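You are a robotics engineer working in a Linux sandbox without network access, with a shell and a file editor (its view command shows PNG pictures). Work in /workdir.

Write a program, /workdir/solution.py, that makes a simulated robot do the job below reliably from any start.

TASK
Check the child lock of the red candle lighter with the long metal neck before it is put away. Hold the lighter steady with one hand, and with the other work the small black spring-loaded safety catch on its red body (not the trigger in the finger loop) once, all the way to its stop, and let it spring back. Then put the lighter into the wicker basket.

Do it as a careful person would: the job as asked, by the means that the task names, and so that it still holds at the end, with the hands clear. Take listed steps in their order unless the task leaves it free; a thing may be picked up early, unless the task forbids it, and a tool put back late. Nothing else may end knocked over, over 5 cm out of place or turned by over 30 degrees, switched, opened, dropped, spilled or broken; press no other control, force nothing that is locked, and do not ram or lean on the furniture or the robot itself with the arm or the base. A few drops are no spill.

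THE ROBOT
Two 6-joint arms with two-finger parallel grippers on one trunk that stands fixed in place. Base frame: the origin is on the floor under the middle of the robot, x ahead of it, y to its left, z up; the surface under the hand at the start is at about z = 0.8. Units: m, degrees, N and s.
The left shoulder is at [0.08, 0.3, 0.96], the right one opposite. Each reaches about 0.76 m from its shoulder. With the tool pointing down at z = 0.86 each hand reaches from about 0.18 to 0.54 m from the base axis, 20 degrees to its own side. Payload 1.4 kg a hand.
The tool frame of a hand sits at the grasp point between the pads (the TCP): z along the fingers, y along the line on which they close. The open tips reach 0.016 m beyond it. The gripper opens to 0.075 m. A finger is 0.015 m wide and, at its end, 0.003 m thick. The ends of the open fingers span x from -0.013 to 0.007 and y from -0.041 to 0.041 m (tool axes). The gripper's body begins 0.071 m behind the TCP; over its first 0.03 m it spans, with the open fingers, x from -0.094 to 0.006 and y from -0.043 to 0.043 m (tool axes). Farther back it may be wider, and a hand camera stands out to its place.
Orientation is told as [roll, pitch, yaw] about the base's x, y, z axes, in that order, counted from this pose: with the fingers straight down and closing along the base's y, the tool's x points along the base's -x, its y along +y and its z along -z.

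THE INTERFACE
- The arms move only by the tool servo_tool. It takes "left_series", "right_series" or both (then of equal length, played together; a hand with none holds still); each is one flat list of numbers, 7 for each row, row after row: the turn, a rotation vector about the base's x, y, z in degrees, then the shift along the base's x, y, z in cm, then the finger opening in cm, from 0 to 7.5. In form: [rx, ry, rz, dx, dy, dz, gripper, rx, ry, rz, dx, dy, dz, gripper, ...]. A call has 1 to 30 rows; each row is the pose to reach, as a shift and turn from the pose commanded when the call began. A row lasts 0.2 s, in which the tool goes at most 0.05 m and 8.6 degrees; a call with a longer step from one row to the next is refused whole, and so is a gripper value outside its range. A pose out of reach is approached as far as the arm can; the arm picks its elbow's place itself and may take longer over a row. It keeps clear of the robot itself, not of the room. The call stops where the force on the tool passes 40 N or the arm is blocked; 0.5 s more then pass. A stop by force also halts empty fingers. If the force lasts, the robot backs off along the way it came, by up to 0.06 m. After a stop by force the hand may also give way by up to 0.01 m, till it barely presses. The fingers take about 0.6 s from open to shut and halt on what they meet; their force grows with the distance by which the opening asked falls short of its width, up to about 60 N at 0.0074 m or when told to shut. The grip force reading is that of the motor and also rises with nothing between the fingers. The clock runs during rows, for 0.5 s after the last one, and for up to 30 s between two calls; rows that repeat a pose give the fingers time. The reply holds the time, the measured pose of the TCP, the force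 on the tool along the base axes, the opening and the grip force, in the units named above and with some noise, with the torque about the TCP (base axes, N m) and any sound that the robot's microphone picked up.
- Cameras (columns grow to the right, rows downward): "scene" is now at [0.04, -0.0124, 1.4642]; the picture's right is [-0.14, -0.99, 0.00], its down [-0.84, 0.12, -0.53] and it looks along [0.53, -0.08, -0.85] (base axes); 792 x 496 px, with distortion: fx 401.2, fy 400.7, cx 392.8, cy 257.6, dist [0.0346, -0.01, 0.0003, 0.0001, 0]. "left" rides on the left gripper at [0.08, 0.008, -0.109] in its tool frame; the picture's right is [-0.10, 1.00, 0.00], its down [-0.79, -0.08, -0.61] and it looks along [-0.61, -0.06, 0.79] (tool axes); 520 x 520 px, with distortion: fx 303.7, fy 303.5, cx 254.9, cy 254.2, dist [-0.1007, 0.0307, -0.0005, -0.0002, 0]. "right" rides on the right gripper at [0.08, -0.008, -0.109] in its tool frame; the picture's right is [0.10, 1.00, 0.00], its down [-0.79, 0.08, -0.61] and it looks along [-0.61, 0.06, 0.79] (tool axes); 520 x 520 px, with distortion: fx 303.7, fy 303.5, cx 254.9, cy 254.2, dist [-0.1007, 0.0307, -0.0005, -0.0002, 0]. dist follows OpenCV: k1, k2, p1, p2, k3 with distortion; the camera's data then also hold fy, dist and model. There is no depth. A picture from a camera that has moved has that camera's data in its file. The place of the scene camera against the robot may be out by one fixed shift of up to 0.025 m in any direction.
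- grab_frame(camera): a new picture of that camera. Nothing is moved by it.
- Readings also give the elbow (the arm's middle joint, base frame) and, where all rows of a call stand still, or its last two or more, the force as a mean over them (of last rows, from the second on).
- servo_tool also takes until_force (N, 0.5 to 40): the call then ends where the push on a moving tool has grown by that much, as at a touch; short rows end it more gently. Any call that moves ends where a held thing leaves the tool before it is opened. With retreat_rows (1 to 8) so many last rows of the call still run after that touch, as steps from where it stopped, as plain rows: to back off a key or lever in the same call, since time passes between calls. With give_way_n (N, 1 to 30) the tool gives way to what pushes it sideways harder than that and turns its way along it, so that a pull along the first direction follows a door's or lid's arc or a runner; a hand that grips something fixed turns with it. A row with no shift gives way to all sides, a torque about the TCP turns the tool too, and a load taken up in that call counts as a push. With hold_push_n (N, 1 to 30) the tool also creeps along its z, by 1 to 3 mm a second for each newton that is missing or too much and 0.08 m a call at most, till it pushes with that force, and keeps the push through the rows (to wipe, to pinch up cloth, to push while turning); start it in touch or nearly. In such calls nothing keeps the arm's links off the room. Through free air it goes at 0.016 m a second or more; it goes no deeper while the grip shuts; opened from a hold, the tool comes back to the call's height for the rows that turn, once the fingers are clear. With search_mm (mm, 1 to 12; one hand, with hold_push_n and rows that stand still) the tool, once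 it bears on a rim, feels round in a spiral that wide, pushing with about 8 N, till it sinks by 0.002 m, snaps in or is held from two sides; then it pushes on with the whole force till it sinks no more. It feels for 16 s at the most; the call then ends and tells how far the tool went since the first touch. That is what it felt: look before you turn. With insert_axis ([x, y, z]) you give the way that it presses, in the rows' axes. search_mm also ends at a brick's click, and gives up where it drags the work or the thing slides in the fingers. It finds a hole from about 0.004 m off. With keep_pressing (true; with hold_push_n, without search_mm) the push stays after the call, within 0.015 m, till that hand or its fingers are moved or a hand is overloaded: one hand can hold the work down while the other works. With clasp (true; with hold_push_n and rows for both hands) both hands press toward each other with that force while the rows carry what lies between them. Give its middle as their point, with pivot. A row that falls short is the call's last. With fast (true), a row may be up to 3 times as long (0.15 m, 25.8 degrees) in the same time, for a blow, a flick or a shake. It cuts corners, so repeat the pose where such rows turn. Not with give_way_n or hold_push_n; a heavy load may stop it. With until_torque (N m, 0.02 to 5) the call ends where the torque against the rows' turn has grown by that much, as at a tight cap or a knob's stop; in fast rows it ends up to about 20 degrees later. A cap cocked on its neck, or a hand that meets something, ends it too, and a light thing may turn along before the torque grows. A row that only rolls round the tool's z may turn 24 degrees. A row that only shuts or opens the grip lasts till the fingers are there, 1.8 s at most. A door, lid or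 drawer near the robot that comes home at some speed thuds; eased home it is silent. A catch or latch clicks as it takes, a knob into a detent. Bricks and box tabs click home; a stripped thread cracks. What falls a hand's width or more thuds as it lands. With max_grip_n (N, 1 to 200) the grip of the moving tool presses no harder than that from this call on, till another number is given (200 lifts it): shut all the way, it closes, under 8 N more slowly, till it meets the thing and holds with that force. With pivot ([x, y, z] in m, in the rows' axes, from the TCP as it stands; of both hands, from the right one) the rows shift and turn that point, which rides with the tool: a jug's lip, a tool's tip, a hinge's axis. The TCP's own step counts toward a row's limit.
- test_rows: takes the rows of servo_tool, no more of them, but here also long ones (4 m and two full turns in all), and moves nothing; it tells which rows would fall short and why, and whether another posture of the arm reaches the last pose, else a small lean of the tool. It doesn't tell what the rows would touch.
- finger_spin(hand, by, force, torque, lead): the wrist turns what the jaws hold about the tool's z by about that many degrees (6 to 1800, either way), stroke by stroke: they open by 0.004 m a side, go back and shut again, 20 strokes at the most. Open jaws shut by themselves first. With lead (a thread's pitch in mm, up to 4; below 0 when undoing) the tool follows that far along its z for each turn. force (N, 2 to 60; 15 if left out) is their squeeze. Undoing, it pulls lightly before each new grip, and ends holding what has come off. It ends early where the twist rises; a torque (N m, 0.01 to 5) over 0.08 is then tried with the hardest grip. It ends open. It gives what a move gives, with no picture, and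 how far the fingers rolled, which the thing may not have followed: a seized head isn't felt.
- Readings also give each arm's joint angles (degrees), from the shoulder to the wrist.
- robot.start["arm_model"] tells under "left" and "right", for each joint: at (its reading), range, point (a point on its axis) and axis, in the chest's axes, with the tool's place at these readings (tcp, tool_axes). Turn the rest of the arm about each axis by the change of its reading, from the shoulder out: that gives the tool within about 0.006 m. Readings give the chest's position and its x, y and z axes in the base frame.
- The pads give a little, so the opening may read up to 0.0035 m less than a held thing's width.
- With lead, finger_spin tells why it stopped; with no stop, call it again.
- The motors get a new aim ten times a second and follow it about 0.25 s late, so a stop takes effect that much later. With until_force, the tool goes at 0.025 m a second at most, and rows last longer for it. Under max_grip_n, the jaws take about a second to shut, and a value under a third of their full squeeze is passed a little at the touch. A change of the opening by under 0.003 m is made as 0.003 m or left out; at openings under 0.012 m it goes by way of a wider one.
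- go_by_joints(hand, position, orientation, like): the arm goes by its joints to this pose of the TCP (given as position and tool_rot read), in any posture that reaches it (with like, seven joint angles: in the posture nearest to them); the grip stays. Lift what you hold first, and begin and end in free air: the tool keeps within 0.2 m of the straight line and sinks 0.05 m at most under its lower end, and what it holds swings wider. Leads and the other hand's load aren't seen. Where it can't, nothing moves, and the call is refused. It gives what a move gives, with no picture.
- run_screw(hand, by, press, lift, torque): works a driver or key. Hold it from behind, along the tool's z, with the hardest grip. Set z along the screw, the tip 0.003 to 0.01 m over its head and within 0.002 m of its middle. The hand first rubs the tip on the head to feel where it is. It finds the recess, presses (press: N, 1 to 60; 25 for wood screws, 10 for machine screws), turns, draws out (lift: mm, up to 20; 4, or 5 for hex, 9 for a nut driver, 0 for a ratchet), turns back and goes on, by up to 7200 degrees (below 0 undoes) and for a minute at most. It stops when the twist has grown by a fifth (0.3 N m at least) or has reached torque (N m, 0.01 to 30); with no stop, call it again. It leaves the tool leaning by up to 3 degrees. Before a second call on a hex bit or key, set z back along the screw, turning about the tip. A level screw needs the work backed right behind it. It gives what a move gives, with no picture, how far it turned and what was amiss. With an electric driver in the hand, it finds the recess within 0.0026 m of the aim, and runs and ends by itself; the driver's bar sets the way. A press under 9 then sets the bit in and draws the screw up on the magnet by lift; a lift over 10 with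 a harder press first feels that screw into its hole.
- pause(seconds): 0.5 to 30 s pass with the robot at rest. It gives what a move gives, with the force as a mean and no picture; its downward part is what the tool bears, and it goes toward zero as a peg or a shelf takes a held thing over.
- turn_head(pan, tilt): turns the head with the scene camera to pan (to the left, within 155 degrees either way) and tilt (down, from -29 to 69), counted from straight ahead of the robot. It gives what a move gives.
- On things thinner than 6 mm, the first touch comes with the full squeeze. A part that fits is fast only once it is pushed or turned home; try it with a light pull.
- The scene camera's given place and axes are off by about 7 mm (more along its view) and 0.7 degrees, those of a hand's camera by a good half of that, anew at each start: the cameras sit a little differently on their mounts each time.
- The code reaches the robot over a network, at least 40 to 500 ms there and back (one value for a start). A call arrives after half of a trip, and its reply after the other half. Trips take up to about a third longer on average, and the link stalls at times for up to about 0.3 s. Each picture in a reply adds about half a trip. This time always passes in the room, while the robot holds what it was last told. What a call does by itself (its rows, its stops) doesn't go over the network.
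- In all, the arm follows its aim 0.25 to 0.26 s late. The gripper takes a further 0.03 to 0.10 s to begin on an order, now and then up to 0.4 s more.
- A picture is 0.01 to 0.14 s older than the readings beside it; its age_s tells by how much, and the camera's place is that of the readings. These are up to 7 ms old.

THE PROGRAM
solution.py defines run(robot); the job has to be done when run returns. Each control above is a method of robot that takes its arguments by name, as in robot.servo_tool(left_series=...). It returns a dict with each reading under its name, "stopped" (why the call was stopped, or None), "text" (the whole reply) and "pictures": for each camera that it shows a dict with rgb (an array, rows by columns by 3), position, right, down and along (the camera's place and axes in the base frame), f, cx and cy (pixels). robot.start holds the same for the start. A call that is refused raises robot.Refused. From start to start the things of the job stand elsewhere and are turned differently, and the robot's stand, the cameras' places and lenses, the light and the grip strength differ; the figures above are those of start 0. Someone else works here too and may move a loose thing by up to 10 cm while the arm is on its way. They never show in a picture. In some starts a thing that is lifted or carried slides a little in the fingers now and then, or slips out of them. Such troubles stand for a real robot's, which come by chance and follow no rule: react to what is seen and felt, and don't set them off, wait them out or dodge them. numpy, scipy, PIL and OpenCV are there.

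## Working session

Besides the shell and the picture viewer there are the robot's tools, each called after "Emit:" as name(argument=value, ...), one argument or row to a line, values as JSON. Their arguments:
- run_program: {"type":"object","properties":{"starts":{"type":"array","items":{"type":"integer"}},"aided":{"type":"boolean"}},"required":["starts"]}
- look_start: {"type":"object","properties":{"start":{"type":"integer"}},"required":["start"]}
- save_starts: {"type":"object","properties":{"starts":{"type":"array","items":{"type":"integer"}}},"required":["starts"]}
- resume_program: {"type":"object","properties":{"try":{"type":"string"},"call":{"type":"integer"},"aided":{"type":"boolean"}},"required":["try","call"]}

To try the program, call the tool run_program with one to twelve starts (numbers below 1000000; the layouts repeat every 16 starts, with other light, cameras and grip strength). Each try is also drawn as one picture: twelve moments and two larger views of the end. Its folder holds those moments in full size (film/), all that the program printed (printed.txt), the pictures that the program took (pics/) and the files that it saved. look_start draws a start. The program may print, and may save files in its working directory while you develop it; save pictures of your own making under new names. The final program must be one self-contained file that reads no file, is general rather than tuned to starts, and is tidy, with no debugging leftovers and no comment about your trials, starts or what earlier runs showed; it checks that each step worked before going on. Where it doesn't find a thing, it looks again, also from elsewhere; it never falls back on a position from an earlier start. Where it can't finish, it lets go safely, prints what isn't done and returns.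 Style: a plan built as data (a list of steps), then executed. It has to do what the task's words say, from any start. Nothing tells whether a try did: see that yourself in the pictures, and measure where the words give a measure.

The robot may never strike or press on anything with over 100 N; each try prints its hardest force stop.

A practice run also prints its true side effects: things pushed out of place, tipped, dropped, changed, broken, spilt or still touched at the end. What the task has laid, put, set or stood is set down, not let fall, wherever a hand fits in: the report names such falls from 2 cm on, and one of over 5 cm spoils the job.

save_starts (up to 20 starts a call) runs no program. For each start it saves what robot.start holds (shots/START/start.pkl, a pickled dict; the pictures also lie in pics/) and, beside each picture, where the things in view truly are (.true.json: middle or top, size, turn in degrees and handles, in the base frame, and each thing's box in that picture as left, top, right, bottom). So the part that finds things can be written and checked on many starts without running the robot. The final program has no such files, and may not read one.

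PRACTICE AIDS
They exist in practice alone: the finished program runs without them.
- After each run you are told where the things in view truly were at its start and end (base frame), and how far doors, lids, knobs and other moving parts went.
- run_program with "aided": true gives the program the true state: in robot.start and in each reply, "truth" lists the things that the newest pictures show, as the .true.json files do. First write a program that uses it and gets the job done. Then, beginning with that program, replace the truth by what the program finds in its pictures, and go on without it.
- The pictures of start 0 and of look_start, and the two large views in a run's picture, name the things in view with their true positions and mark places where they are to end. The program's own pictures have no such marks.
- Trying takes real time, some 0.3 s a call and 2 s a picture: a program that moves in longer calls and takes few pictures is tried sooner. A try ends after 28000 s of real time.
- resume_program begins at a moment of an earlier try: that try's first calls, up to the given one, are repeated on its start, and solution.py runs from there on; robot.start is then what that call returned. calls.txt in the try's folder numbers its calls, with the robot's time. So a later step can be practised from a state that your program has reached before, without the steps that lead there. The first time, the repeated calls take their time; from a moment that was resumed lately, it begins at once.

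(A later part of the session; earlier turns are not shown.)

Emit:
run_program(
  starts=[208,209,212,216,218,219,220,221,222,223],
)

```text
start 208: the program ran to its end; ended at 129 s after 76 calls; force stops 0; side effects: none; picture: runs/024_start208/film.png
truly, at the start (base frame, m): candle lighter middle [0.341, 0.056, 0.81], turned 101.0 degrees; lighter safety button middle [0.337, 0.006, 0.823], slid to -0.0 (shut 0.0, open 0.012); wicker basket middle [0.67, 0.03, 0.865], turned 90.0 degrees; candle snuffer middle [0.452, -0.4, 0.824], turned 0.0 degrees; sponge middle [0.62, -0.32, 0.816]; first table drawer middle [0.504, 0.417, 0.682], slid to 0.0 (shut 0.0, open 0.34); drinking glass middle [0.6, -0.5, 0.855], turned 0.0 degrees; lighter trigger middle [0.36, 0.009, 0.81], slid to -0.0 (shut 0.0, open 0.008); third table drawer middle [0.504, -0.527, 0.682], slid to 0.0 (shut 0.0, open 0.34); second table drawer middle [0.504, -0.055, 0.682], slid to 0.0 (shut 0.0, open 0.34); lid middle [0.63, 0.6, 0.848], turned -80.0 degrees; clay mask jar middle [0.63, 0.6, 0.825], turned -80.0 degrees; screw-top bubble bath bottle middle [0.79, -0.27, 0.891], turned -90.0 degrees; makeup brush middle [0.69, 0.515, 0.816], turned 4.0 degrees; lid middle [0.79, -0.27, 0.978], turned -90.0 degrees
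truly, at the end (base frame, m): candle lighter middle [0.686, 0.026, 0.818], turned -83.0 degrees; lighter safety button middle [0.693, 0.077, 0.831], slid to -0.0 (shut 0.0, open 0.012); wicker basket middle [0.67, 0.03, 0.865], turned 90.0 degrees; candle snuffer middle [0.452, -0.4, 0.824], turned 0.0 degrees; sponge middle [0.62, -0.32, 0.816]; first table drawer middle [0.504, 0.417, 0.682], slid to 0.0 (shut 0.0, open 0.34); drinking glass middle [0.6, -0.5, 0.855], turned 0.0 degrees; stylus middle [0.643, 0.42, 0.805], turned 8.0 degrees; third table drawer middle [0.504, -0.527, 0.682], slid to 0.0 (shut 0.0, open 0.34); second table drawer middle [0.504, -0.055, 0.682], slid to 0.0 (shut 0.0, open 0.34); lighter trigger middle [0.671, 0.076, 0.818], slid to -0.0 (shut 0.0, open 0.008)
truly, parts that move: lighter safety button slides from 0 (shut) to 12 (open) mm: -0 at the start, -0 to 12 on the way, -0 at the end; first table drawer slides from 0 (shut) to 340 (open) mm: 0 at the start, 0 to 0 on the way, 0 at the end; lighter trigger slides from 0 (shut) to 8 (open) mm: -0 at the start, -0 to -0 on the way, -0 at the end; third table drawer slides from 0 (shut) to 340 (open) mm: 0 at the start, 0 to 0 on the way, 0 at the end; second table drawer slides from 0 (shut) to 340 (open) mm: 0 at the start, 0 to 0 on the way, 0 at the end
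Trouble in 'hold the lighter steady': the lighter isn't where it was last seen
Done.

start 209: the program ran to its end; ended at 113 s after 76 calls; force stops 0; side effects: none; picture: runs/024_start209/film.png
truly, at the start (base frame, m): candle lighter middle [0.382, -0.088, 0.81], turned -115.0 degrees; lighter safety button middle [0.415, -0.049, 0.823], slid to -0.0 (shut 0.0, open 0.012); wicker basket middle [0.67, -0.02, 0.865], turned 90.0 degrees; candle snuffer middle [0.452, -0.45, 0.824], turned 0.0 degrees; first table drawer middle [0.504, 0.367, 0.682], slid to 0.0 (shut 0.0, open 0.34); sponge middle [0.62, -0.37, 0.816]; stylus middle [0.643, 0.37, 0.805], turned 8.0 degrees; lighter trigger middle [0.395, -0.038, 0.81], slid to -0.0 (shut 0.0, open 0.008); second table drawer middle [0.504, -0.105, 0.682], slid to 0.0 (shut 0.0, open 0.34); drinking glass middle [0.6, -0.55, 0.855], turned 0.0 degrees; lid middle [0.63, 0.55, 0.848], turned -80.0 degrees; clay mask jar middle [0.63, 0.55, 0.825], turned -80.0 degrees; third table drawer middle [0.504, -0.577, 0.682], slid to 0.0 (shut 0.0, open 0.34); makeup brush middle [0.69, 0.465, 0.816], turned 4.0 degrees; screw-top bubble bath bottle middle [0.79, -0.32, 0.891], turned -90.0 degrees; lid middle [0.79, -0.32, 0.978], turned -90.0 degrees
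truly, at the end (base frame, m): candle lighter middle [0.703, -0.021, 0.818], turned -93.0 degrees; lighter safety button middle [0.718, 0.027, 0.831], slid to -0.0 (shut 0.0, open 0.012); wicker basket middle [0.67, -0.02, 0.865], turned 90.0 degrees; candle snuffer middle [0.452, -0.45, 0.824], turned 0.0 degrees; first table drawer middle [0.504, 0.367, 0.682], slid to 0.0 (shut 0.0, open 0.34); sponge middle [0.62, -0.37, 0.816]; stylus middle [0.643, 0.37, 0.805], turned 8.0 degrees; drinking glass middle [0.6, -0.55, 0.855], turned 0.0 degrees; second table drawer middle [0.504, -0.105, 0.682], slid to 0.0 (shut 0.0, open 0.34); third table drawer middle [0.504, -0.577, 0.682], slid to 0.0 (shut 0.0, open 0.34); makeup brush middle [0.69, 0.465, 0.816], turned 4.0 degrees
truly, parts that move: lighter safety button slides from 0 (shut) to 12 (open) mm: -0 at the start, -0 to 12 on the way, -0 at the end; first table drawer slides from 0 (shut) to 340 (open) mm: 0 at the start, 0 to 0 on the way, 0 at the end; lighter trigger slides from 0 (shut) to 8 (open) mm: -0 at the start, -0 to -0 on the way, -0 at the end; second table drawer slides from 0 (shut) to 340 (open) mm: 0 at the start, 0 to 0 on the way, 0 at the end; third table drawer slides from 0 (shut) to 340 (open) mm: 0 at the start, 0 to 0 on the way, 0 at the end
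Trouble in 'make room for both hands': the lighter has been moved
Done.

start 212: the program ran to its end; ended at 269 s after 170 calls; force stops 0; side effects: none; picture: runs/024_start212/film.png
truly, at the start (base frame, m): candle lighter middle [0.329, -0.053, 0.81], turned -153.0 degrees; lighter safety button middle [0.379, -0.042, 0.823], slid to -0.0 (shut 0.0, open 0.012); wicker basket middle [0.594, -0.089, 0.865], turned -88.0 degrees; first table drawer middle [0.454, 0.317, 0.682], slid to 0.0 (shut 0.0, open 0.34); stylus middle [0.593, 0.32, 0.805], turned 8.0 degrees; candle snuffer middle [0.402, -0.5, 0.824], turned 0.0 degrees; lid middle [0.58, 0.5, 0.848], turned -80.0 degrees; clay mask jar middle [0.58, 0.5, 0.825], turned -80.0 degrees; second table drawer middle [0.454, -0.155, 0.682], slid to 0.0 (shut 0.0, open 0.34); lighter trigger middle [0.37, -0.021, 0.81], slid to -0.0 (shut 0.0, open 0.008); sponge middle [0.57, -0.42, 0.816]; makeup brush middle [0.64, 0.415, 0.816], turned 4.0 degrees; drinking glass middle [0.55, -0.6, 0.855], turned 0.0 degrees; third table drawer middle [0.454, -0.627, 0.682], slid to 0.0 (shut 0.0, open 0.34); screw-top bubble bath bottle middle [0.74, -0.37, 0.891], turned -90.0 degrees; candle lid middle [0.8, 0.13, 0.806], turned 0.0 degrees
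truly, at the end (base frame, m): candle lighter middle [0.659, -0.091, 0.818], turned 91.0 degrees; lighter safety button middle [0.647, -0.141, 0.831], slid to -0.0 (shut 0.0, open 0.012); wicker basket middle [0.632, -0.091, 0.865], turned -89.0 degrees; candle snuffer middle [0.402, -0.5, 0.824], turned 0.0 degrees; first table drawer middle [0.454, 0.317, 0.682], slid to 0.0 (shut 0.0, open 0.34); sponge middle [0.57, -0.42, 0.816]; stylus middle [0.593, 0.32, 0.805], turned 8.0 degrees; lid middle [0.58, 0.5, 0.848], turned -80.0 degrees; clay mask jar middle [0.58, 0.5, 0.825], turned -80.0 degrees; second table drawer middle [0.454, -0.155, 0.682], slid to 0.0 (shut 0.0, open 0.34); drinking glass middle [0.55, -0.6, 0.855], turned 0.0 degrees; makeup brush middle [0.64, 0.415, 0.816], turned 4.0 degrees; lighter trigger middle [0.669, -0.142, 0.818], slid to -0.0 (shut 0.0, open 0.008); third table drawer middle [0.454, -0.627, 0.682], slid to 0.0 (shut 0.0, open 0.34); lid middle [0.74, -0.37, 0.978], turned -90.0 degrees; screw-top bubble bath bottle middle [0.74, -0.37, 0.891], turned -90.0 degrees
truly, parts that move: lighter safety button slides from 0 (shut) to 12 (open) mm: -0 at the start, -0 to 12 on the way, -0 at the end; first table drawer slides from 0 (shut) to 340 (open) mm: 0 at the start, 0 to 0 on the way, 0 at the end; second table drawer slides from 0 (shut) to 340 (open) mm: 0 at the start, 0 to 0 on the way, 0 at the end; lighter trigger slides from 0 (shut) to 8 (open) mm: -0 at the start, -0 to -0 on the way, -0 at the end; third table drawer slides from 0 (shut) to 340 (open) mm: 0 at the start, 0 to 0 on the way, 0 at the end
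Trouble in 'make room for both hands': the lighter isn't where it was last seen
Trouble in 'hold the lighter steady': the fingers didn't get down on both sides of the neck
Trouble in 'hold the lighter steady': the fingers didn't get down on both sides of the neck
Trouble in 'hold the lighter steady': the fingers didn't get down on both sides of the neck
Trouble in 'make room for both hands': there is no room for both hands at the lighter
Trouble in 'hold the lighter steady': the fingers didn't get down on both sides of the neck
Trouble in 'hold the lighter steady': the fingers didn't get down on both sides of the neck
Done.

start 216: the program ran to its end; ended at 117 s after 72 calls; force stops 0; side effects: none; picture: runs/024_start216/film.png
truly, at the start (base frame, m): candle lighter middle [0.352, 0.121, 0.81], turned 49.0 degrees; lighter safety button middle [0.31, 0.093, 0.823], slid to -0.0 (shut 0.0, open 0.012); wicker basket middle [0.6, 0.001, 0.865], turned 86.0 degrees; candle snuffer middle [0.402, -0.45, 0.824], turned 0.0 degrees; sponge middle [0.57, -0.37, 0.816]; first table drawer middle [0.454, 0.367, 0.682], slid to 0.0 (shut 0.0, open 0.34); stylus middle [0.593, 0.37, 0.805], turned 8.0 degrees; lighter trigger middle [0.326, 0.077, 0.81], slid to -0.0 (shut 0.0, open 0.008); second table drawer middle [0.454, -0.105, 0.682], slid to 0.0 (shut 0.0, open 0.34); drinking glass middle [0.55, -0.55, 0.855], turned 0.0 degrees; lid middle [0.58, 0.55, 0.848], turned -80.0 degrees; clay mask jar middle [0.58, 0.55, 0.825], turned -80.0 degrees; makeup brush middle [0.64, 0.465, 0.816], turned 4.0 degrees; screw-top bubble bath bottle middle [0.74, -0.32, 0.891], turned -90.0 degrees; third table drawer middle [0.454, -0.577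, 0.682], slid to 0.0 (shut 0.0, open 0.34); lid middle [0.74, -0.32, 0.978], turned -90.0 degrees
truly, at the end (base frame, m): candle lighter middle [0.633, -0.001, 0.818], turned 86.0 degrees; lighter safety button middle [0.617, -0.049, 0.831], slid to -0.0 (shut 0.0, open 0.012); wicker basket middle [0.6, 0.001, 0.865], turned 86.0 degrees; candle snuffer middle [0.402, -0.45, 0.824], turned 0.0 degrees; sponge middle [0.57, -0.37, 0.816]; first table drawer middle [0.454, 0.367, 0.682], slid to 0.0 (shut 0.0, open 0.34); stylus middle [0.593, 0.37, 0.805], turned 8.0 degrees; drinking glass middle [0.55, -0.55, 0.855], turned 0.0 degrees; second table drawer middle [0.454, -0.105, 0.682], slid to 0.0 (shut 0.0, open 0.34); third table drawer middle [0.454, -0.577, 0.682], slid to 0.0 (shut 0.0, open 0.34); makeup brush middle [0.64, 0.465, 0.816], turned 4.0 degrees; lid middle [0.74, -0.32, 0.978], turned -90.0 degrees; screw-top bubble bath bottle middle [0.74, -0.32, 0.891], turned -90.0 degrees; lighter trigger middle [0.639, -0.052, 0.818], slid to -0.0 (shut 0.0, open 0.008)
truly, parts that move: lighter safety button slides from 0 (shut) to 12 (open) mm: -0 at the start, -0 to 12 on the way, -0 at the end; first table drawer slides from 0 (shut) to 340 (open) mm: 0 at the start, 0 to 0 on the way, 0 at the end; lighter trigger slides from 0 (shut) to 8 (open) mm: -0 at the start, -0 to -0 on the way, -0 at the end; second table drawer slides from 0 (shut) to 340 (open) mm: 0 at the start, 0 to 0 on the way, 0 at the end; third table drawer slides from 0 (shut) to 340 (open) mm: 0 at the start, 0 to 0 on the way, 0 at the end
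Trouble in 'make room for both hands': the lighter isn't where it was last seen
Done.

start 218: the program ran to its end; ended at 127 s after 76 calls; force stops 0; side effects: none; picture: runs/024_start218/film.png
truly, at the start (base frame, m): candle lighter middle [0.376, -0.036, 0.81], turned 104.0 degrees; lighter safety button middle [0.374, -0.087, 0.823], slid to -0.0 (shut 0.0, open 0.012); wicker basket middle [0.62, -0.07, 0.865], turned 90.0 degrees; candle snuffer middle [0.402, -0.5, 0.824], turned 0.0 degrees; first table drawer middle [0.454, 0.317, 0.682], slid to 0.0 (shut 0.0, open 0.34); stylus middle [0.593, 0.32, 0.805], turned 8.0 degrees; sponge middle [0.57, -0.42, 0.816]; lighter trigger middle [0.396, -0.083, 0.81], slid to -0.0 (shut 0.0, open 0.008); second table drawer middle [0.454, -0.155, 0.682], slid to 0.0 (shut 0.0, open 0.34); lid middle [0.58, 0.5, 0.848], turned -80.0 degrees; clay mask jar middle [0.58, 0.5, 0.825], turned -80.0 degrees; makeup brush middle [0.64, 0.415, 0.816], turned 4.0 degrees; drinking glass middle [0.55, -0.6, 0.855], turned 0.0 degrees; screw-top bubble bath bottle middle [0.74, -0.37, 0.891], turned -90.0 degrees; lid middle [0.74, -0.37, 0.978], turned -90.0 degrees; third table drawer middle [0.454, -0.627, 0.682], slid to 0.0 (shut 0.0, open 0.34)
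truly, at the end (base frame, m): candle lighter middle [0.663, -0.073, 0.818], turned 91.0 degrees; lighter safety button middle [0.65, -0.122, 0.831], slid to -0.0 (shut 0.0, open 0.012); wicker basket middle [0.62, -0.07, 0.865], turned 90.0 degrees; candle snuffer middle [0.402, -0.5, 0.824], turned 0.0 degrees; first table drawer middle [0.454, 0.317, 0.682], slid to 0.0 (shut 0.0, open 0.34); sponge middle [0.57, -0.42, 0.816]; stylus middle [0.593, 0.32, 0.805], turned 8.0 degrees; second table drawer middle [0.454, -0.155, 0.682], slid to 0.0 (shut 0.0, open 0.34); drinking glass middle [0.55, -0.6, 0.855], turned 0.0 degrees; makeup brush middle [0.64, 0.415, 0.816], turned 4.0 degrees; third table drawer middle [0.454, -0.627, 0.682], slid to 0.0 (shut 0.0, open 0.34); lid middle [0.74, -0.37, 0.978], turned -90.0 degrees; screw-top bubble bath bottle middle [0.74, -0.37, 0.891], turned -90.0 degrees; lighter trigger middle [0.672, -0.123, 0.818], slid to -0.0 (shut 0.0, open 0.008)
truly, parts that move: lighter safety button slides from 0 (shut) to 12 (open) mm: -0 at the start, -0 to 12 on the way, -0 at the end; first table drawer slides from 0 (shut) to 340 (open) mm: 0 at the start, 0 to 0 on the way, 0 at the end; lighter trigger slides from 0 (shut) to 8 (open) mm: -0 at the start, -0 to -0 on the way, -0 at the end; second table drawer slides from 0 (shut) to 340 (open) mm: 0 at the start, 0 to 0 on the way, 0 at the end; third table drawer slides from 0 (shut) to 340 (open) mm: 0 at the start, 0 to 0 on the way, 0 at the end
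Trouble in 'hold the lighter steady': the lighter isn't where it was last seen
      STOP 47 stopped in row 4 (right hand): the held thing left the tool; the comma
Trouble in 'carry it over the basket': the lighter has slipped out of the fingers
Done.

start 219: the program ran to its end; ended at 123 s after 67 calls; force stops 0; side effects: none; picture: runs/024_start219/film.png
truly, at the start (base frame, m): candle lighter middle [0.279, 0.004, 0.81], turned -90.0 degrees; lighter safety button middle [0.292, 0.053, 0.823], slid to -0.0 (shut 0.0, open 0.012); wicker basket middle [0.611, -0.064, 0.865], turned -90.0 degrees; candle snuffer middle [0.402, -0.5, 0.824], turned 0.0 degrees; stylus middle [0.593, 0.32, 0.805], turned 8.0 degrees; first table drawer middle [0.454, 0.317, 0.682], slid to 0.0 (shut 0.0, open 0.34); sponge middle [0.57, -0.42, 0.816]; second table drawer middle [0.454, -0.155, 0.682], slid to 0.0 (shut 0.0, open 0.34); lid middle [0.58, 0.5, 0.848], turned -80.0 degrees; clay mask jar middle [0.58, 0.5, 0.825], turned -80.0 degrees; lighter trigger middle [0.27, 0.055, 0.81], slid to -0.0 (shut 0.0, open 0.008); makeup brush middle [0.64, 0.415, 0.816], turned 4.0 degrees; drinking glass middle [0.55, -0.6, 0.855], turned 0.0 degrees; screw-top bubble bath bottle middle [0.74, -0.37, 0.891], turned -90.0 degrees; lid middle [0.74, -0.37, 0.978], turned -90.0 degrees; third table drawer middle [0.454, -0.627, 0.682], slid to 0.0 (shut 0.0, open 0.34)
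truly, at the end (base frame, m): candle lighter middle [0.635, -0.068, 0.818], turned -91.0 degrees; lighter safety button middle [0.649, -0.019, 0.831], slid to -0.0 (shut 0.0, open 0.012); wicker basket middle [0.611, -0.064, 0.865], turned -90.0 degrees; candle snuffer middle [0.402, -0.5, 0.824], turned 0.0 degrees; first table drawer middle [0.454, 0.317, 0.682], slid to 0.0 (shut 0.0, open 0.34); sponge middle [0.57, -0.42, 0.816]; stylus middle [0.593, 0.32, 0.805], turned 8.0 degrees; lid middle [0.58, 0.5, 0.848], turned -80.0 degrees; second table drawer middle [0.454, -0.155, 0.682], slid to 0.0 (shut 0.0, open 0.34); drinking glass middle [0.55, -0.6, 0.855], turned 0.0 degrees; makeup brush middle [0.64, 0.415, 0.816], turned 4.0 degrees; third table drawer middle [0.454, -0.627, 0.682], slid to 0.0 (shut 0.0, open 0.34); lid middle [0.74, -0.37, 0.978], turned -90.0 degrees; screw-top bubble bath bottle middle [0.74, -0.37, 0.891], turned -90.0 degrees; lighter trigger middle [0.627, -0.017, 0.818], slid to -0.0 (shut 0.0, open 0.008)
truly, parts that move: lighter safety button slides from 0 (shut) to 12 (open) mm: -0 at the start, -0 to 12 on the way, -0 at the end; first table drawer slides from 0 (shut) to 340 (open) mm: 0 at the start, 0 to 0 on the way, 0 at the end; second table drawer slides from 0 (shut) to 340 (open) mm: 0 at the start, 0 to 0 on the way, 0 at the end; lighter trigger slides from 0 (shut) to 8 (open) mm: -0 at the start, -0 to -0 on the way, -0 at the end; third table drawer slides from 0 (shut) to 340 (open) mm: 0 at the start, 0 to 0 on the way, 0 at the end
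      STOP 40 stopped in row 3 (right hand): the held thing left the tool; the comma
Trouble in 'pick the lighter up': the lighter has slipped out of the fingers
Done.

start 220: the program ran to its end; ended at 82 s after 54 calls; force stops 0; side effects: none; picture: runs/024_start220/film.png
truly, at the start (base frame, m): candle lighter middle [0.384, 0.028, 0.81], turned -77.0 degrees; lighter safety button middle [0.386, 0.079, 0.823], slid to -0.0 (shut 0.0, open 0.012); wicker basket middle [0.649, -0.136, 0.865], turned 92.0 degrees; stylus middle [0.593, 0.32, 0.805], turned 8.0 degrees; first table drawer middle [0.454, 0.317, 0.682], slid to 0.0 (shut 0.0, open 0.34); candle snuffer middle [0.402, -0.5, 0.824], turned 0.0 degrees; sponge middle [0.57, -0.42, 0.816]; lighter trigger middle [0.364, 0.075, 0.81], slid to -0.0 (shut 0.0, open 0.008); second table drawer middle [0.454, -0.155, 0.682], slid to 0.0 (shut 0.0, open 0.34); lid middle [0.58, 0.5, 0.848], turned -80.0 degrees; clay mask jar middle [0.58, 0.5, 0.825], turned -80.0 degrees; makeup brush middle [0.64, 0.415, 0.816], turned 4.0 degrees; drinking glass middle [0.55, -0.6, 0.855], turned 0.0 degrees; screw-top bubble bath bottle middle [0.74, -0.37, 0.891], turned -90.0 degrees; lid middle [0.74, -0.37, 0.978], turned -90.0 degrees; third table drawer middle [0.454, -0.627, 0.682], slid to 0.0 (shut 0.0, open 0.34)
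truly, at the end (base frame, m): candle lighter middle [0.679, -0.144, 0.818], turned -82.0 degrees; lighter safety button middle [0.685, -0.094, 0.831], slid to -0.0 (shut 0.0, open 0.012); wicker basket middle [0.649, -0.136, 0.865], turned 92.0 degrees; candle snuffer middle [0.402, -0.5, 0.824], turned 0.0 degrees; first table drawer middle [0.454, 0.317, 0.682], slid to 0.0 (shut 0.0, open 0.34); sponge middle [0.57, -0.42, 0.816]; stylus middle [0.593, 0.32, 0.805], turned 8.0 degrees; lid middle [0.58, 0.5, 0.848], turned -80.0 degrees; second table drawer middle [0.454, -0.155, 0.682], slid to 0.0 (shut 0.0, open 0.34); drinking glass middle [0.55, -0.6, 0.855], turned 0.0 degrees; makeup brush middle [0.64, 0.415, 0.816], turned 4.0 degrees; lid middle [0.74, -0.37, 0.978], turned -90.0 degrees; screw-top bubble bath bottle middle [0.74, -0.37, 0.891], turned -90.0 degrees; third table drawer middle [0.454, -0.627, 0.682], slid to 0.0 (shut 0.0, open 0.34); lighter trigger middle [0.663, -0.096, 0.818], slid to -0.0 (shut 0.0, open 0.008)
truly, parts that move: lighter safety button slides from 0 (shut) to 12 (open) mm: -0 at the start, -0 to 12 on the way, -0 at the end; first table drawer slides from 0 (shut) to 340 (open) mm: 0 at the start, 0 to 0 on the way, 0 at the end; lighter trigger slides from 0 (shut) to 8 (open) mm: -0 at the start, -0 to -0 on the way, -0 at the end; second table drawer slides from 0 (shut) to 340 (open) mm: 0 at the start, 0 to 0 on the way, 0 at the end; third table drawer slides from 0 (shut) to 340 (open) mm: 0 at the start, 0 to 0 on the way, 0 at the end
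Done.

start 221: the program ran to its end; ended at 85 s after 56 calls; force stops 0; side effects: none; picture: runs/024_start221/film.png
truly, at the start (base frame, m): candle lighter middle [0.327, -0.027, 0.81], turned -109.0 degrees; lighter safety button middle [0.355, 0.016, 0.823], slid to -0.0 (shut 0.0, open 0.012); wicker basket middle [0.62, -0.02, 0.865], turned 90.0 degrees; candle snuffer middle [0.402, -0.45, 0.824], turned 0.0 degrees; sponge middle [0.57, -0.37, 0.816]; first table drawer middle [0.454, 0.367, 0.682], slid to 0.0 (shut 0.0, open 0.34); stylus middle [0.593, 0.37, 0.805], turned 8.0 degrees; second table drawer middle [0.454, -0.105, 0.682], slid to 0.0 (shut 0.0, open 0.34); lighter trigger middle [0.334, 0.024, 0.81], slid to -0.0 (shut 0.0, open 0.008); drinking glass middle [0.55, -0.55, 0.855], turned 0.0 degrees; lid middle [0.58, 0.55, 0.848], turned -80.0 degrees; clay mask jar middle [0.58, 0.55, 0.825], turned -80.0 degrees; screw-top bubble bath bottle middle [0.74, -0.32, 0.891], turned -90.0 degrees; third table drawer middle [0.454, -0.577, 0.682], slid to 0.0 (shut 0.0, open 0.34); lid middle [0.74, -0.32, 0.978], turned -90.0 degrees; candle lid middle [0.8, 0.18, 0.806], turned 0.0 degrees
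truly, at the end (base frame, m): candle lighter middle [0.631, -0.015, 0.818], turned -95.0 degrees; lighter safety button middle [0.648, 0.033, 0.831], slid to -0.0 (shut 0.0, open 0.012); wicker basket middle [0.62, -0.02, 0.865], turned 90.0 degrees; candle snuffer middle [0.402, -0.45, 0.824], turned 0.0 degrees; sponge middle [0.57, -0.37, 0.816]; first table drawer middle [0.454, 0.367, 0.682], slid to 0.0 (shut 0.0, open 0.34); stylus middle [0.593, 0.37, 0.805], turned 8.0 degrees; drinking glass middle [0.55, -0.55, 0.855], turned 0.0 degrees; lid middle [0.58, 0.55, 0.848], turned -80.0 degrees; second table drawer middle [0.454, -0.105, 0.682], slid to 0.0 (shut 0.0, open 0.34); third table drawer middle [0.454, -0.577, 0.682], slid to 0.0 (shut 0.0, open 0.34); makeup brush middle [0.64, 0.465, 0.816], turned 4.0 degrees; lid middle [0.74, -0.32, 0.978], turned -90.0 degrees; screw-top bubble bath bottle middle [0.74, -0.32, 0.891], turned -90.0 degrees; lighter trigger middle [0.626, 0.037, 0.818], slid to -0.0 (shut 0.0, open 0.008)
truly, parts that move: lighter safety button slides from 0 (shut) to 12 (open) mm: -0 at the start, -0 to 12 on the way, -0 at the end; first table drawer slides from 0 (shut) to 340 (open) mm: 0 at the start, 0 to 0 on the way, 0 at the end; second table drawer slides from 0 (shut) to 340 (open) mm: 0 at the start, 0 to 0 on the way, 0 at the end; lighter trigger slides from 0 (shut) to 8 (open) mm: -0 at the start, -0 to -0 on the way, -0 at the end; third table drawer slides from 0 (shut) to 340 (open) mm: 0 at the start, 0 to 0 on the way, 0 at the end
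Done.

start 222: the program ran to its end; ended at 136 s after 73 calls; force stops 0; side effects: none; picture: runs/024_start222/film.png
truly, at the start (base frame, m): candle lighter middle [0.294, -0.037, 0.81], turned 101.0 degrees; lighter safety button middle [0.291, -0.087, 0.823], slid to -0.0 (shut 0.0, open 0.012); wicker basket middle [0.56, 0.013, 0.865], turned -180.0 degrees; candle snuffer middle [0.352, -0.4, 0.824], turned 0.0 degrees; sponge middle [0.52, -0.32, 0.816]; stylus middle [0.543, 0.42, 0.805], turned 8.0 degrees; drinking glass middle [0.5, -0.5, 0.855], turned 0.0 degrees; first table drawer middle [0.404, 0.417, 0.682], slid to 0.0 (shut 0.0, open 0.34); lighter trigger middle [0.313, -0.084, 0.81], slid to -0.0 (shut 0.0, open 0.008); screw-top bubble bath bottle middle [0.69, -0.27, 0.891], turned -90.0 degrees; third table drawer middle [0.404, -0.527, 0.682], slid to 0.0 (shut 0.0, open 0.34); lid middle [0.69, -0.27, 0.978], turned -90.0 degrees; second table drawer middle [0.404, -0.055, 0.682], slid to 0.0 (shut 0.0, open 0.34); makeup brush middle [0.59, 0.515, 0.816], turned 4.0 degrees; lid middle [0.53, 0.6, 0.848], turned -80.0 degrees; clay mask jar middle [0.53, 0.6, 0.825], turned -80.0 degrees
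truly, at the end (base frame, m): candle lighter middle [0.578, 0.038, 0.818], turned 146.0 degrees; lighter safety button middle [0.611, -0.001, 0.831], slid to -0.0 (shut 0.0, open 0.012); wicker basket middle [0.56, 0.013, 0.865], turned -180.0 degrees; candle snuffer middle [0.352, -0.4, 0.824], turned 0.0 degrees; sponge middle [0.52, -0.32, 0.816]; drinking glass middle [0.5, -0.5, 0.855], turned 0.0 degrees; first table drawer middle [0.404, 0.417, 0.682], slid to 0.0 (shut 0.0, open 0.34); third table drawer middle [0.404, -0.527, 0.682], slid to 0.0 (shut 0.0, open 0.34); lid middle [0.53, 0.6, 0.848], turned -80.0 degrees; clay mask jar middle [0.53, 0.6, 0.825], turned -80.0 degrees; makeup brush middle [0.59, 0.515, 0.816], turned 4.0 degrees; lid middle [0.69, -0.27, 0.978], turned -90.0 degrees; screw-top bubble bath bottle middle [0.69, -0.27, 0.891], turned -90.0 degrees; second table drawer middle [0.404, -0.055, 0.682], slid to 0.0 (shut 0.0, open 0.34); towel warmer door middle [0.637, -0.586, 0.999], turned to 0.0 degrees (shut 0.0, open 110.0); lighter trigger middle [0.625, 0.017, 0.818], slid to -0.0 (shut 0.0, open 0.008)
truly, parts that move: lighter safety button slides from 0 (shut) to 12 (open) mm: -0 at the start, -0 to 12 on the way, -0 at the end; first table drawer slides from 0 (shut) to 340 (open) mm: 0 at the start, 0 to 0 on the way, 0 at the end; lighter trigger slides from 0 (shut) to 8 (open) mm: -0 at the start, -0 to -0 on the way, -0 at the end; third table drawer slides from 0 (shut) to 340 (open) mm: 0 at the start, 0 to 0 on the way, 0 at the end; second table drawer slides from 0 (shut) to 340 (open) mm: 0 at the start, 0 to 0 on the way, 0 at the end; towel warmer door turns from 0 (shut) to 110 (open) degrees: 0 at the start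, 0 to 0 on the way, 0 at the end
Done.

start 223: the program ran to its end; ended at 130 s after 74 calls; force stops 0; side effects: none; picture: runs/024_start223/film.png
truly, at the start (base frame, m): candle lighter middle [0.245, -0.051, 0.81], turned 69.0 degrees; lighter safety button middle [0.216, -0.092, 0.823], slid to -0.0 (shut 0.0, open 0.012); wicker basket middle [0.54, -0.014, 0.865], turned -96.0 degrees; sponge middle [0.52, -0.37, 0.816]; candle snuffer middle [0.352, -0.45, 0.824], turned 0.0 degrees; stylus middle [0.543, 0.37, 0.805], turned 8.0 degrees; first table drawer middle [0.404, 0.367, 0.682], slid to 0.0 (shut 0.0, open 0.34); lighter trigger middle [0.236, -0.101, 0.81], slid to -0.0 (shut 0.0, open 0.008); drinking glass middle [0.5, -0.55, 0.855], turned 0.0 degrees; second table drawer middle [0.404, -0.105, 0.682], slid to 0.0 (shut 0.0, open 0.34); lid middle [0.53, 0.55, 0.848], turned -80.0 degrees; makeup brush middle [0.59, 0.465, 0.816], turned 4.0 degrees; clay mask jar middle [0.53, 0.55, 0.825], turned -80.0 degrees; screw-top bubble bath bottle middle [0.69, -0.32, 0.891], turned -90.0 degrees; lid middle [0.69, -0.32, 0.978], turned -90.0 degrees; third table drawer middle [0.404, -0.577, 0.682], slid to 0.0 (shut 0.0, open 0.34)
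truly, at the end (base frame, m): candle lighter middle [0.567, -0.024, 0.818], turned 88.0 degrees; lighter safety button middle [0.552, -0.073, 0.831], slid to -0.0 (shut 0.0, open 0.012); wicker basket middle [0.54, -0.014, 0.865], turned -96.0 degrees; candle snuffer middle [0.352, -0.45, 0.824], turned 0.0 degrees; sponge middle [0.52, -0.37, 0.816]; stylus middle [0.543, 0.37, 0.805], turned 8.0 degrees; first table drawer middle [0.404, 0.367, 0.682], slid to 0.0 (shut 0.0, open 0.34); drinking glass middle [0.5, -0.55, 0.855], turned 0.0 degrees; lid middle [0.53, 0.55, 0.848], turned -80.0 degrees; clay mask jar middle [0.53, 0.55, 0.825], turned -80.0 degrees; makeup brush middle [0.59, 0.465, 0.816], turned 4.0 degrees; second table drawer middle [0.404, -0.105, 0.682], slid to 0.0 (shut 0.0, open 0.34); lid middle [0.69, -0.32, 0.978], turned -90.0 degrees; third table drawer middle [0.404, -0.577, 0.682], slid to 0.0 (shut 0.0, open 0.34); screw-top bubble bath bottle middle [0.69, -0.32, 0.891], turned -90.0 degrees; lighter trigger middle [0.574, -0.075, 0.818], slid to -0.0 (shut 0.0, open 0.008)
truly, parts that move: lighter safety button slides from 0 (shut) to 12 (open) mm: -0 at the start, -0 to 12 on the way, -0 at the end; first table drawer slides from 0 (shut) to 340 (open) mm: 0 at the start, 0 to 0 on the way, 0 at the end; lighter trigger slides from 0 (shut) to 8 (open) mm: -0 at the start, -0 to -0 on the way, -0 at the end; second table drawer slides from 0 (shut) to 340 (open) mm: 0 at the start, 0 to 0 on the way, 0 at the end; third table drawer slides from 0 (shut) to 340 (open) mm: 0 at the start, 0 to 0 on the way, 0 at the end; towel warmer door turns from 0 (shut) to 110 (open) degrees: 0 at the start, 0 to 0 on the way, 0 at the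 end
Trouble in 'make room for both hands': the lighter isn't where it was last seen
Done.
```

```bash
cd /workdir && cat runs/024_start212/dbg.txt
```

```text
[0] == find the lighter and the basket
[1] survey lighter [ 0.347 -0.044  0.81 ] -152.4 up 1 basket [ 0.593 -0.076  0.8  ] 92.7 edge 0.242
[1] == make room for both hands
[1] check ('check', 'right', -1) slack 11
[1] shift ('shift', 'left', 1) [-12.6  -3.7   0. ] 25.0
[2] with room [0. 0.] [[ 52.7  53.  163.2]]
Trouble in 'make room for both hands': the lighter isn't where it was last seen
[5] == find the lighter and the basket
[6] survey lighter [ 0.37  -0.092  0.81 ] -153.7 up 1 basket [ 0.594 -0.076  0.8  ] 92.6 edge 0.244
[6] == make room for both hands
[6] check ('check', 'left', -1) slack -26
[6] shift ('shift', 'right', 1) [ 1.  44.1  0. ] -11.0
[6] with room [-5.9 -0.3] [[ 79.4  38.5 308.6]]
[8] first sight right q 0.88 error [-0.8  7.4 -0. ] shift [-0.8  7.4 -0. ] twist [-1.9  1.  -0.9]
[8] with room [-5.9 -0.3] [[ 86.5  38.5 309.8]]
[8] room [ 85.2  32.6 308.1]
[11] touch [-1.9  0.1  1.8] strain 10 F [3.6, 2.5, 9.3]
[12] shows 0.87952864 0.0
[16] bear down 0.015 strain 15 [-1.1, 0.2, 7.1]
[21] survey lighter [ 0.371 -0.049  0.81 ] -165.3 up 1 basket [ 0.593 -0.076  0.8  ] 92.8 edge 0.243
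[21] check ('check', 'right', -1) slack 25
[21] == hold the lighter steady
[21] with room [0. 0.] [[ 67.5 115.3 300.1]]
[23] first sight right q 0.75 error [-1.2 -2.4 -7.2] shift [-2.9  4.1 -5.5] twist [-0.8  1.8 -0.9]
[23] with room [ 4.1 -4.6] [[ 38.5 169.5 304.2]]
[23] room [ 31.3 168.7 297.4]
[29] touch [-2.2 -2.2 10.1] strain 0 F [1.1, 0.3, 1.8]
Trouble in 'hold the lighter steady': the fingers didn't get down on both sides of the neck
[31] == find the lighter and the basket
[32] survey lighter [ 0.371 -0.048  0.81 ] -165.6 up 1 basket [ 0.592 -0.076  0.8  ] 92.7 edge 0.243
[32] == make room for both hands
[32] check ('check', 'right', -1) slack 25
[32] == hold the lighter steady
[32] with room [0. 0.] [[ 66.9 114.7 300.5]]
[34] first sight right q 0.79 error [-0.1  3.1  1.3] shift [-2.6  4.6 -5.8] twist [-1.1  1.5 -1. ]
[34] with room [ 4.3 -4.9] [[ 38.4 168.7 305.3]]
[34] room [ 30.5 168.1 298.1]
[38] touch [-2.2 -0.4 10.9] strain 0 F [0.9, -1.0, 1.0]
Trouble in 'hold the lighter steady': the fingers didn't get down on both sides of the neck
[40] == find the lighter and the basket
[41] survey lighter [ 0.372 -0.049  0.81 ] -165.2 up 1 basket [ 0.593 -0.076  0.8  ] 92.9 edge 0.244
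[41] == make room for both hands
[41] check ('check', 'right', -1) slack 25
[41] == hold the lighter steady
[41] with room [0. 0.] [[ 68.  114.7 299.5]]
[43] first sight right q 0.76 error [-0.1  2.3  1.1] shift [-2.1  5.4 -5.6] twist [-1.1  1.6 -1. ]
[43] with room [ 4.3 -4.8] [[ 38.4 169.  303.7]]
[43] room [ 31.  168.3 296.6]
[45] sight right q 0.70 offset [2.5 3.4 0.1] twist [-0.998  1.216 -1.058] tip [127.    3.    7.2]
[47] touch [ 1.  -0.1 14. ] strain 0 F [-0.5, 0.2, 2.0]
Trouble in 'hold the lighter steady': the fingers didn't get down on both sides of the neck
[49] == find the lighter and the basket
[50] survey lighter [ 0.372 -0.049  0.81 ] -165.4 up 1 basket [ 0.593 -0.076  0.8  ] 92.6 edge 0.244
[50] == make room for both hands
[50] check ('check', 'left', -1) slack -16
[50] shift ('shift', 'left', 1) [26.1 -9.6  0. ] -12.0
[50] with room [0. 0.] [[ 51.7  47.1 155.5]]
[52] first sight left q 0.80 error [-5.3 14.5  1.2] shift [-5.3 14.5  1.2] twist [-0.495 -0.249 -0.739]
[53] unmoved? None
[55] unmoved? [-0.325  0.165 -0.007]
[56] with room [0. 0.] [[ 40.5  47.  154.7]]
[56] room [ 40.5  47.  151.7]
[59] touch [-1.2  3.4  2.7] strain 11 F [4.2, -4.9, 6.1]
[60] shows 0.9259259 0.0
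[64] bear down 0.015 strain 15 [-0.3, -2.3, 5.8]
[69] survey lighter [ 0.396 -0.064  0.811] -177.8 up 1 basket [ 0.615 -0.079  0.8  ] 92.5 edge 0.243
[69] check ('check', 'left', 1) slack 2
Trouble in 'make room for both hands': there is no room for both hands at the lighter
[69] == find the lighter and the basket
[70] survey lighter [ 0.395 -0.064  0.811] -177.9 up 1 basket [ 0.615 -0.079  0.8  ] 92.3 edge 0.242
[70] == make room for both hands
[70] check ('check', 'left', 1) slack 1
[70] shift ('shift', 'right', 1) [20.8  9.5  0. ] -2.0
[70] with room [0. 0.] [[ 83.8  51.1 296.8]]
[72] first sight right q 0.90 error [1.9 5.1 5.5] shift [-2.7  7.1 -0.2] twist [-1.4  2.  -1.5]
[72] with room [0. 0.] [[ 91.3  51.  297.4]]
[72] room [ 91.3  51.  295.2]
[75] touch [-2.5 -1.4  0.4] strain 8 F [0.1, 1.1, 5.8]
[76] shows 0.9 0.0
[79] bear down 0.015 strain 15 [-6.5, -4.0, 6.3]
[84] survey lighter [ 0.41  -0.051  0.81 ] 179.8 up 1 basket [ 0.63  -0.078  0.8  ] 91.0 edge 0.242
[84] check ('check', 'left', 1) slack 8
[84] == hold the lighter steady
[84] with room [0. 0.] [[ 44.6 122.9 146.7]]
[86] first sight left q 0.80 error [-1.7  1.4  1.1] shift [-6.7 13.8 -1.2] twist [ 1.3 -1.5 -0.5]
[86] with room [23.8 12.7] [[ 27.9 158.9 166.1]]
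[86] room [  7.9 177.5 158. ]
[88] sight left q 0.69 offset [ 3.8 -1.3  1. ] twist [ 1.6 -2.  -0.6] tip [124.4   2.7   7.6]
[90] touch [1.8 2.8 9.7] strain 0 F [-2.0, 5.3, 1.0]
Trouble in 'hold the lighter steady': the fingers didn't get down on both sides of the neck
[92] == find the lighter and the basket
[93] survey lighter [ 0.408 -0.05   0.81 ] 179.5 up 1 basket [ 0.63  -0.078  0.8  ] 91.0 edge 0.242
[93] == make room for both hands
[93] check ('check', 'left', 1) slack 6
[93] shift ('shift', 'right', 1) [-8.6 10.1  0. ] -22.0
[93] with room [-0.128 -0.002] [[ 68.9  40.  288.5]]
[95] first sight right q 0.82 error [-2.6  1.7  1.8] shift [-4.9  8.2  0.7] twist [-1.3  2.3 -1.7]
[95] with room [0. 0.] [[ 70.4  40.1 288.8]]
[95] room [ 70.4  37.6 288.3]
[98] touch [-1.147 -0.908  0.491] strain 9 F [-1.0, 0.2, 5.2]
[99] shows 0.9259259 0.0
[102] bear down 0.015 strain 16 [3.7, 0.7, 5.3]
[107] survey lighter [ 0.405 -0.044  0.81 ] 156.6 up 1 basket [ 0.631 -0.078  0.8  ] 91.0 edge 0.243
[107] check ('check', 'right', 1) slack 17
[107] == hold the lighter steady
[107] with room [0. 0.] [[ 58.5 115.3 227.7]]
[109] first sight right q 0.83 error [ 5.1 -2.4 -4.1] shift [-0.9  6.7 -4.2] twist [-0.7  1.3 -1.6]
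[109] with room [13.6 -5.4] [[ 33.7 156.  207.9]]
[109] room [ 22.4 163.1 201.5]
[113] touch [ 1.3 -0.2 13.7] strain 0 F [0.6, -0.1, 2.3]
Trouble in 'hold the lighter steady': the fingers didn't get down on both sides of the neck
[115] == find the lighter and the basket
[116] survey lighter [ 0.405 -0.044  0.81 ] 157.0 up 1 basket [ 0.63  -0.078  0.8  ] 90.9 edge 0.242
[116] == make room for both hands
[116] check ('check', 'left', 1) slack 18
[116] == hold the lighter steady
[116] with room [0. 0.] [[ 61.4 112.2 200.5]]
[118] first sight left q 0.84 error [4.7 0.9 0.4] shift [-5.9 16.  -1.8] twist [ 1.2 -1.9 -0.5]
[118] with room [2.8 1.2] [[ 39.2 163.3 226.4]]
[118] room [ 36.1 161.  225.5]
[122] touch [-1.5  0.1  7.6] strain 0 F [0.2, -0.3, 2.5]
[123] shows 0.9388431 0.0
[124] == set the fingers at the catch
[124] with room [-26.5  -0.4] [[56.3 30.9 46.9]]
[126] first sight right q 0.91 error [-0.3 -0.7  4. ] shift [-2.7  6.1 -0.4] twist [-0.7  1.7 -1.8]
[126] with room [-26.4  -0.4] [[62.9 31.  46.9]]
[126] room [58.2 14.7 37.1]
[134] touch [ 0.399 -0.14   0.618] strain 7 lean [-0.526  0.236 -0.339] F [2.4, 1.9, 0.0]
[135] == slide the catch to its stop
[138] catch 12.0 q 0.88 gap 0.0276 grip 33.7 tip [-15.5  -0.7   9.1]
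[138] == let the catch spring back
[140] catch 0.2 q 0.90 gap 0.0536 grip 0.0 tip [-22.3  -0.3   9.3]
[140] == take both hands off
[145] == find the lighter again
[146] survey lighter [ 0.404 -0.044  0.81 ] 157.1 up 1 basket [ 0.631 -0.078  0.8  ] 91.1 edge 0.243
[146] == pick the lighter up
[146] carry ('carry', 'right', 1, 0) [37.2  0.2  5.4] [ 0.033 -0.033 -0.999]
[146] with room [-3.3 -0.1] [[ 75.8  39.2 294.4]]
[148] first sight right q 0.89 error [-0.6  2.9  0.8] shift [-1.9  8.8 -1.3] twist [-2.2  2.1 -1.9]
[148] with room [-3.3 -0.1] [[ 77.7  39.2 295. ]]
[148] room [ 76.7  34.9 293.3]
[151] touch [ 0.9 -2.9  1.6] strain 9 F [-3.1, -1.7, 5.9]
[152] shows 0.97026443 0.0
[154] == carry it over the basket
[156] basket 72 agrees 0.96 refit 0.96 [ 0.151  0.262 -0.054]
[156] believed [0.057 0.238 0.033]
[156] delivery slack 29 [-0.019 -0.014  0.005 -0.37  -0.046  0.017]
[157] == set it down in the basket
[159] basket 52 agrees 1.00 refit 1.00 [-1.146 -0.25  -0.008]
[159] believed [-0.003  0.016  0.195]
[159] delivery slack 29 [-0.019 -0.014  0.005 -0.37  -0.046  0.017]
[162] bear down 0.015 strain 21 [-7.8, -2.0, 3.6]
[163] floor [ 4.3 -0.4  6.6] F [-8.8, -2.1, 0.5]
[167] == see that it lies in the basket
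[169] in basket? [-0.076 -0.014  0.021]
Done.
```

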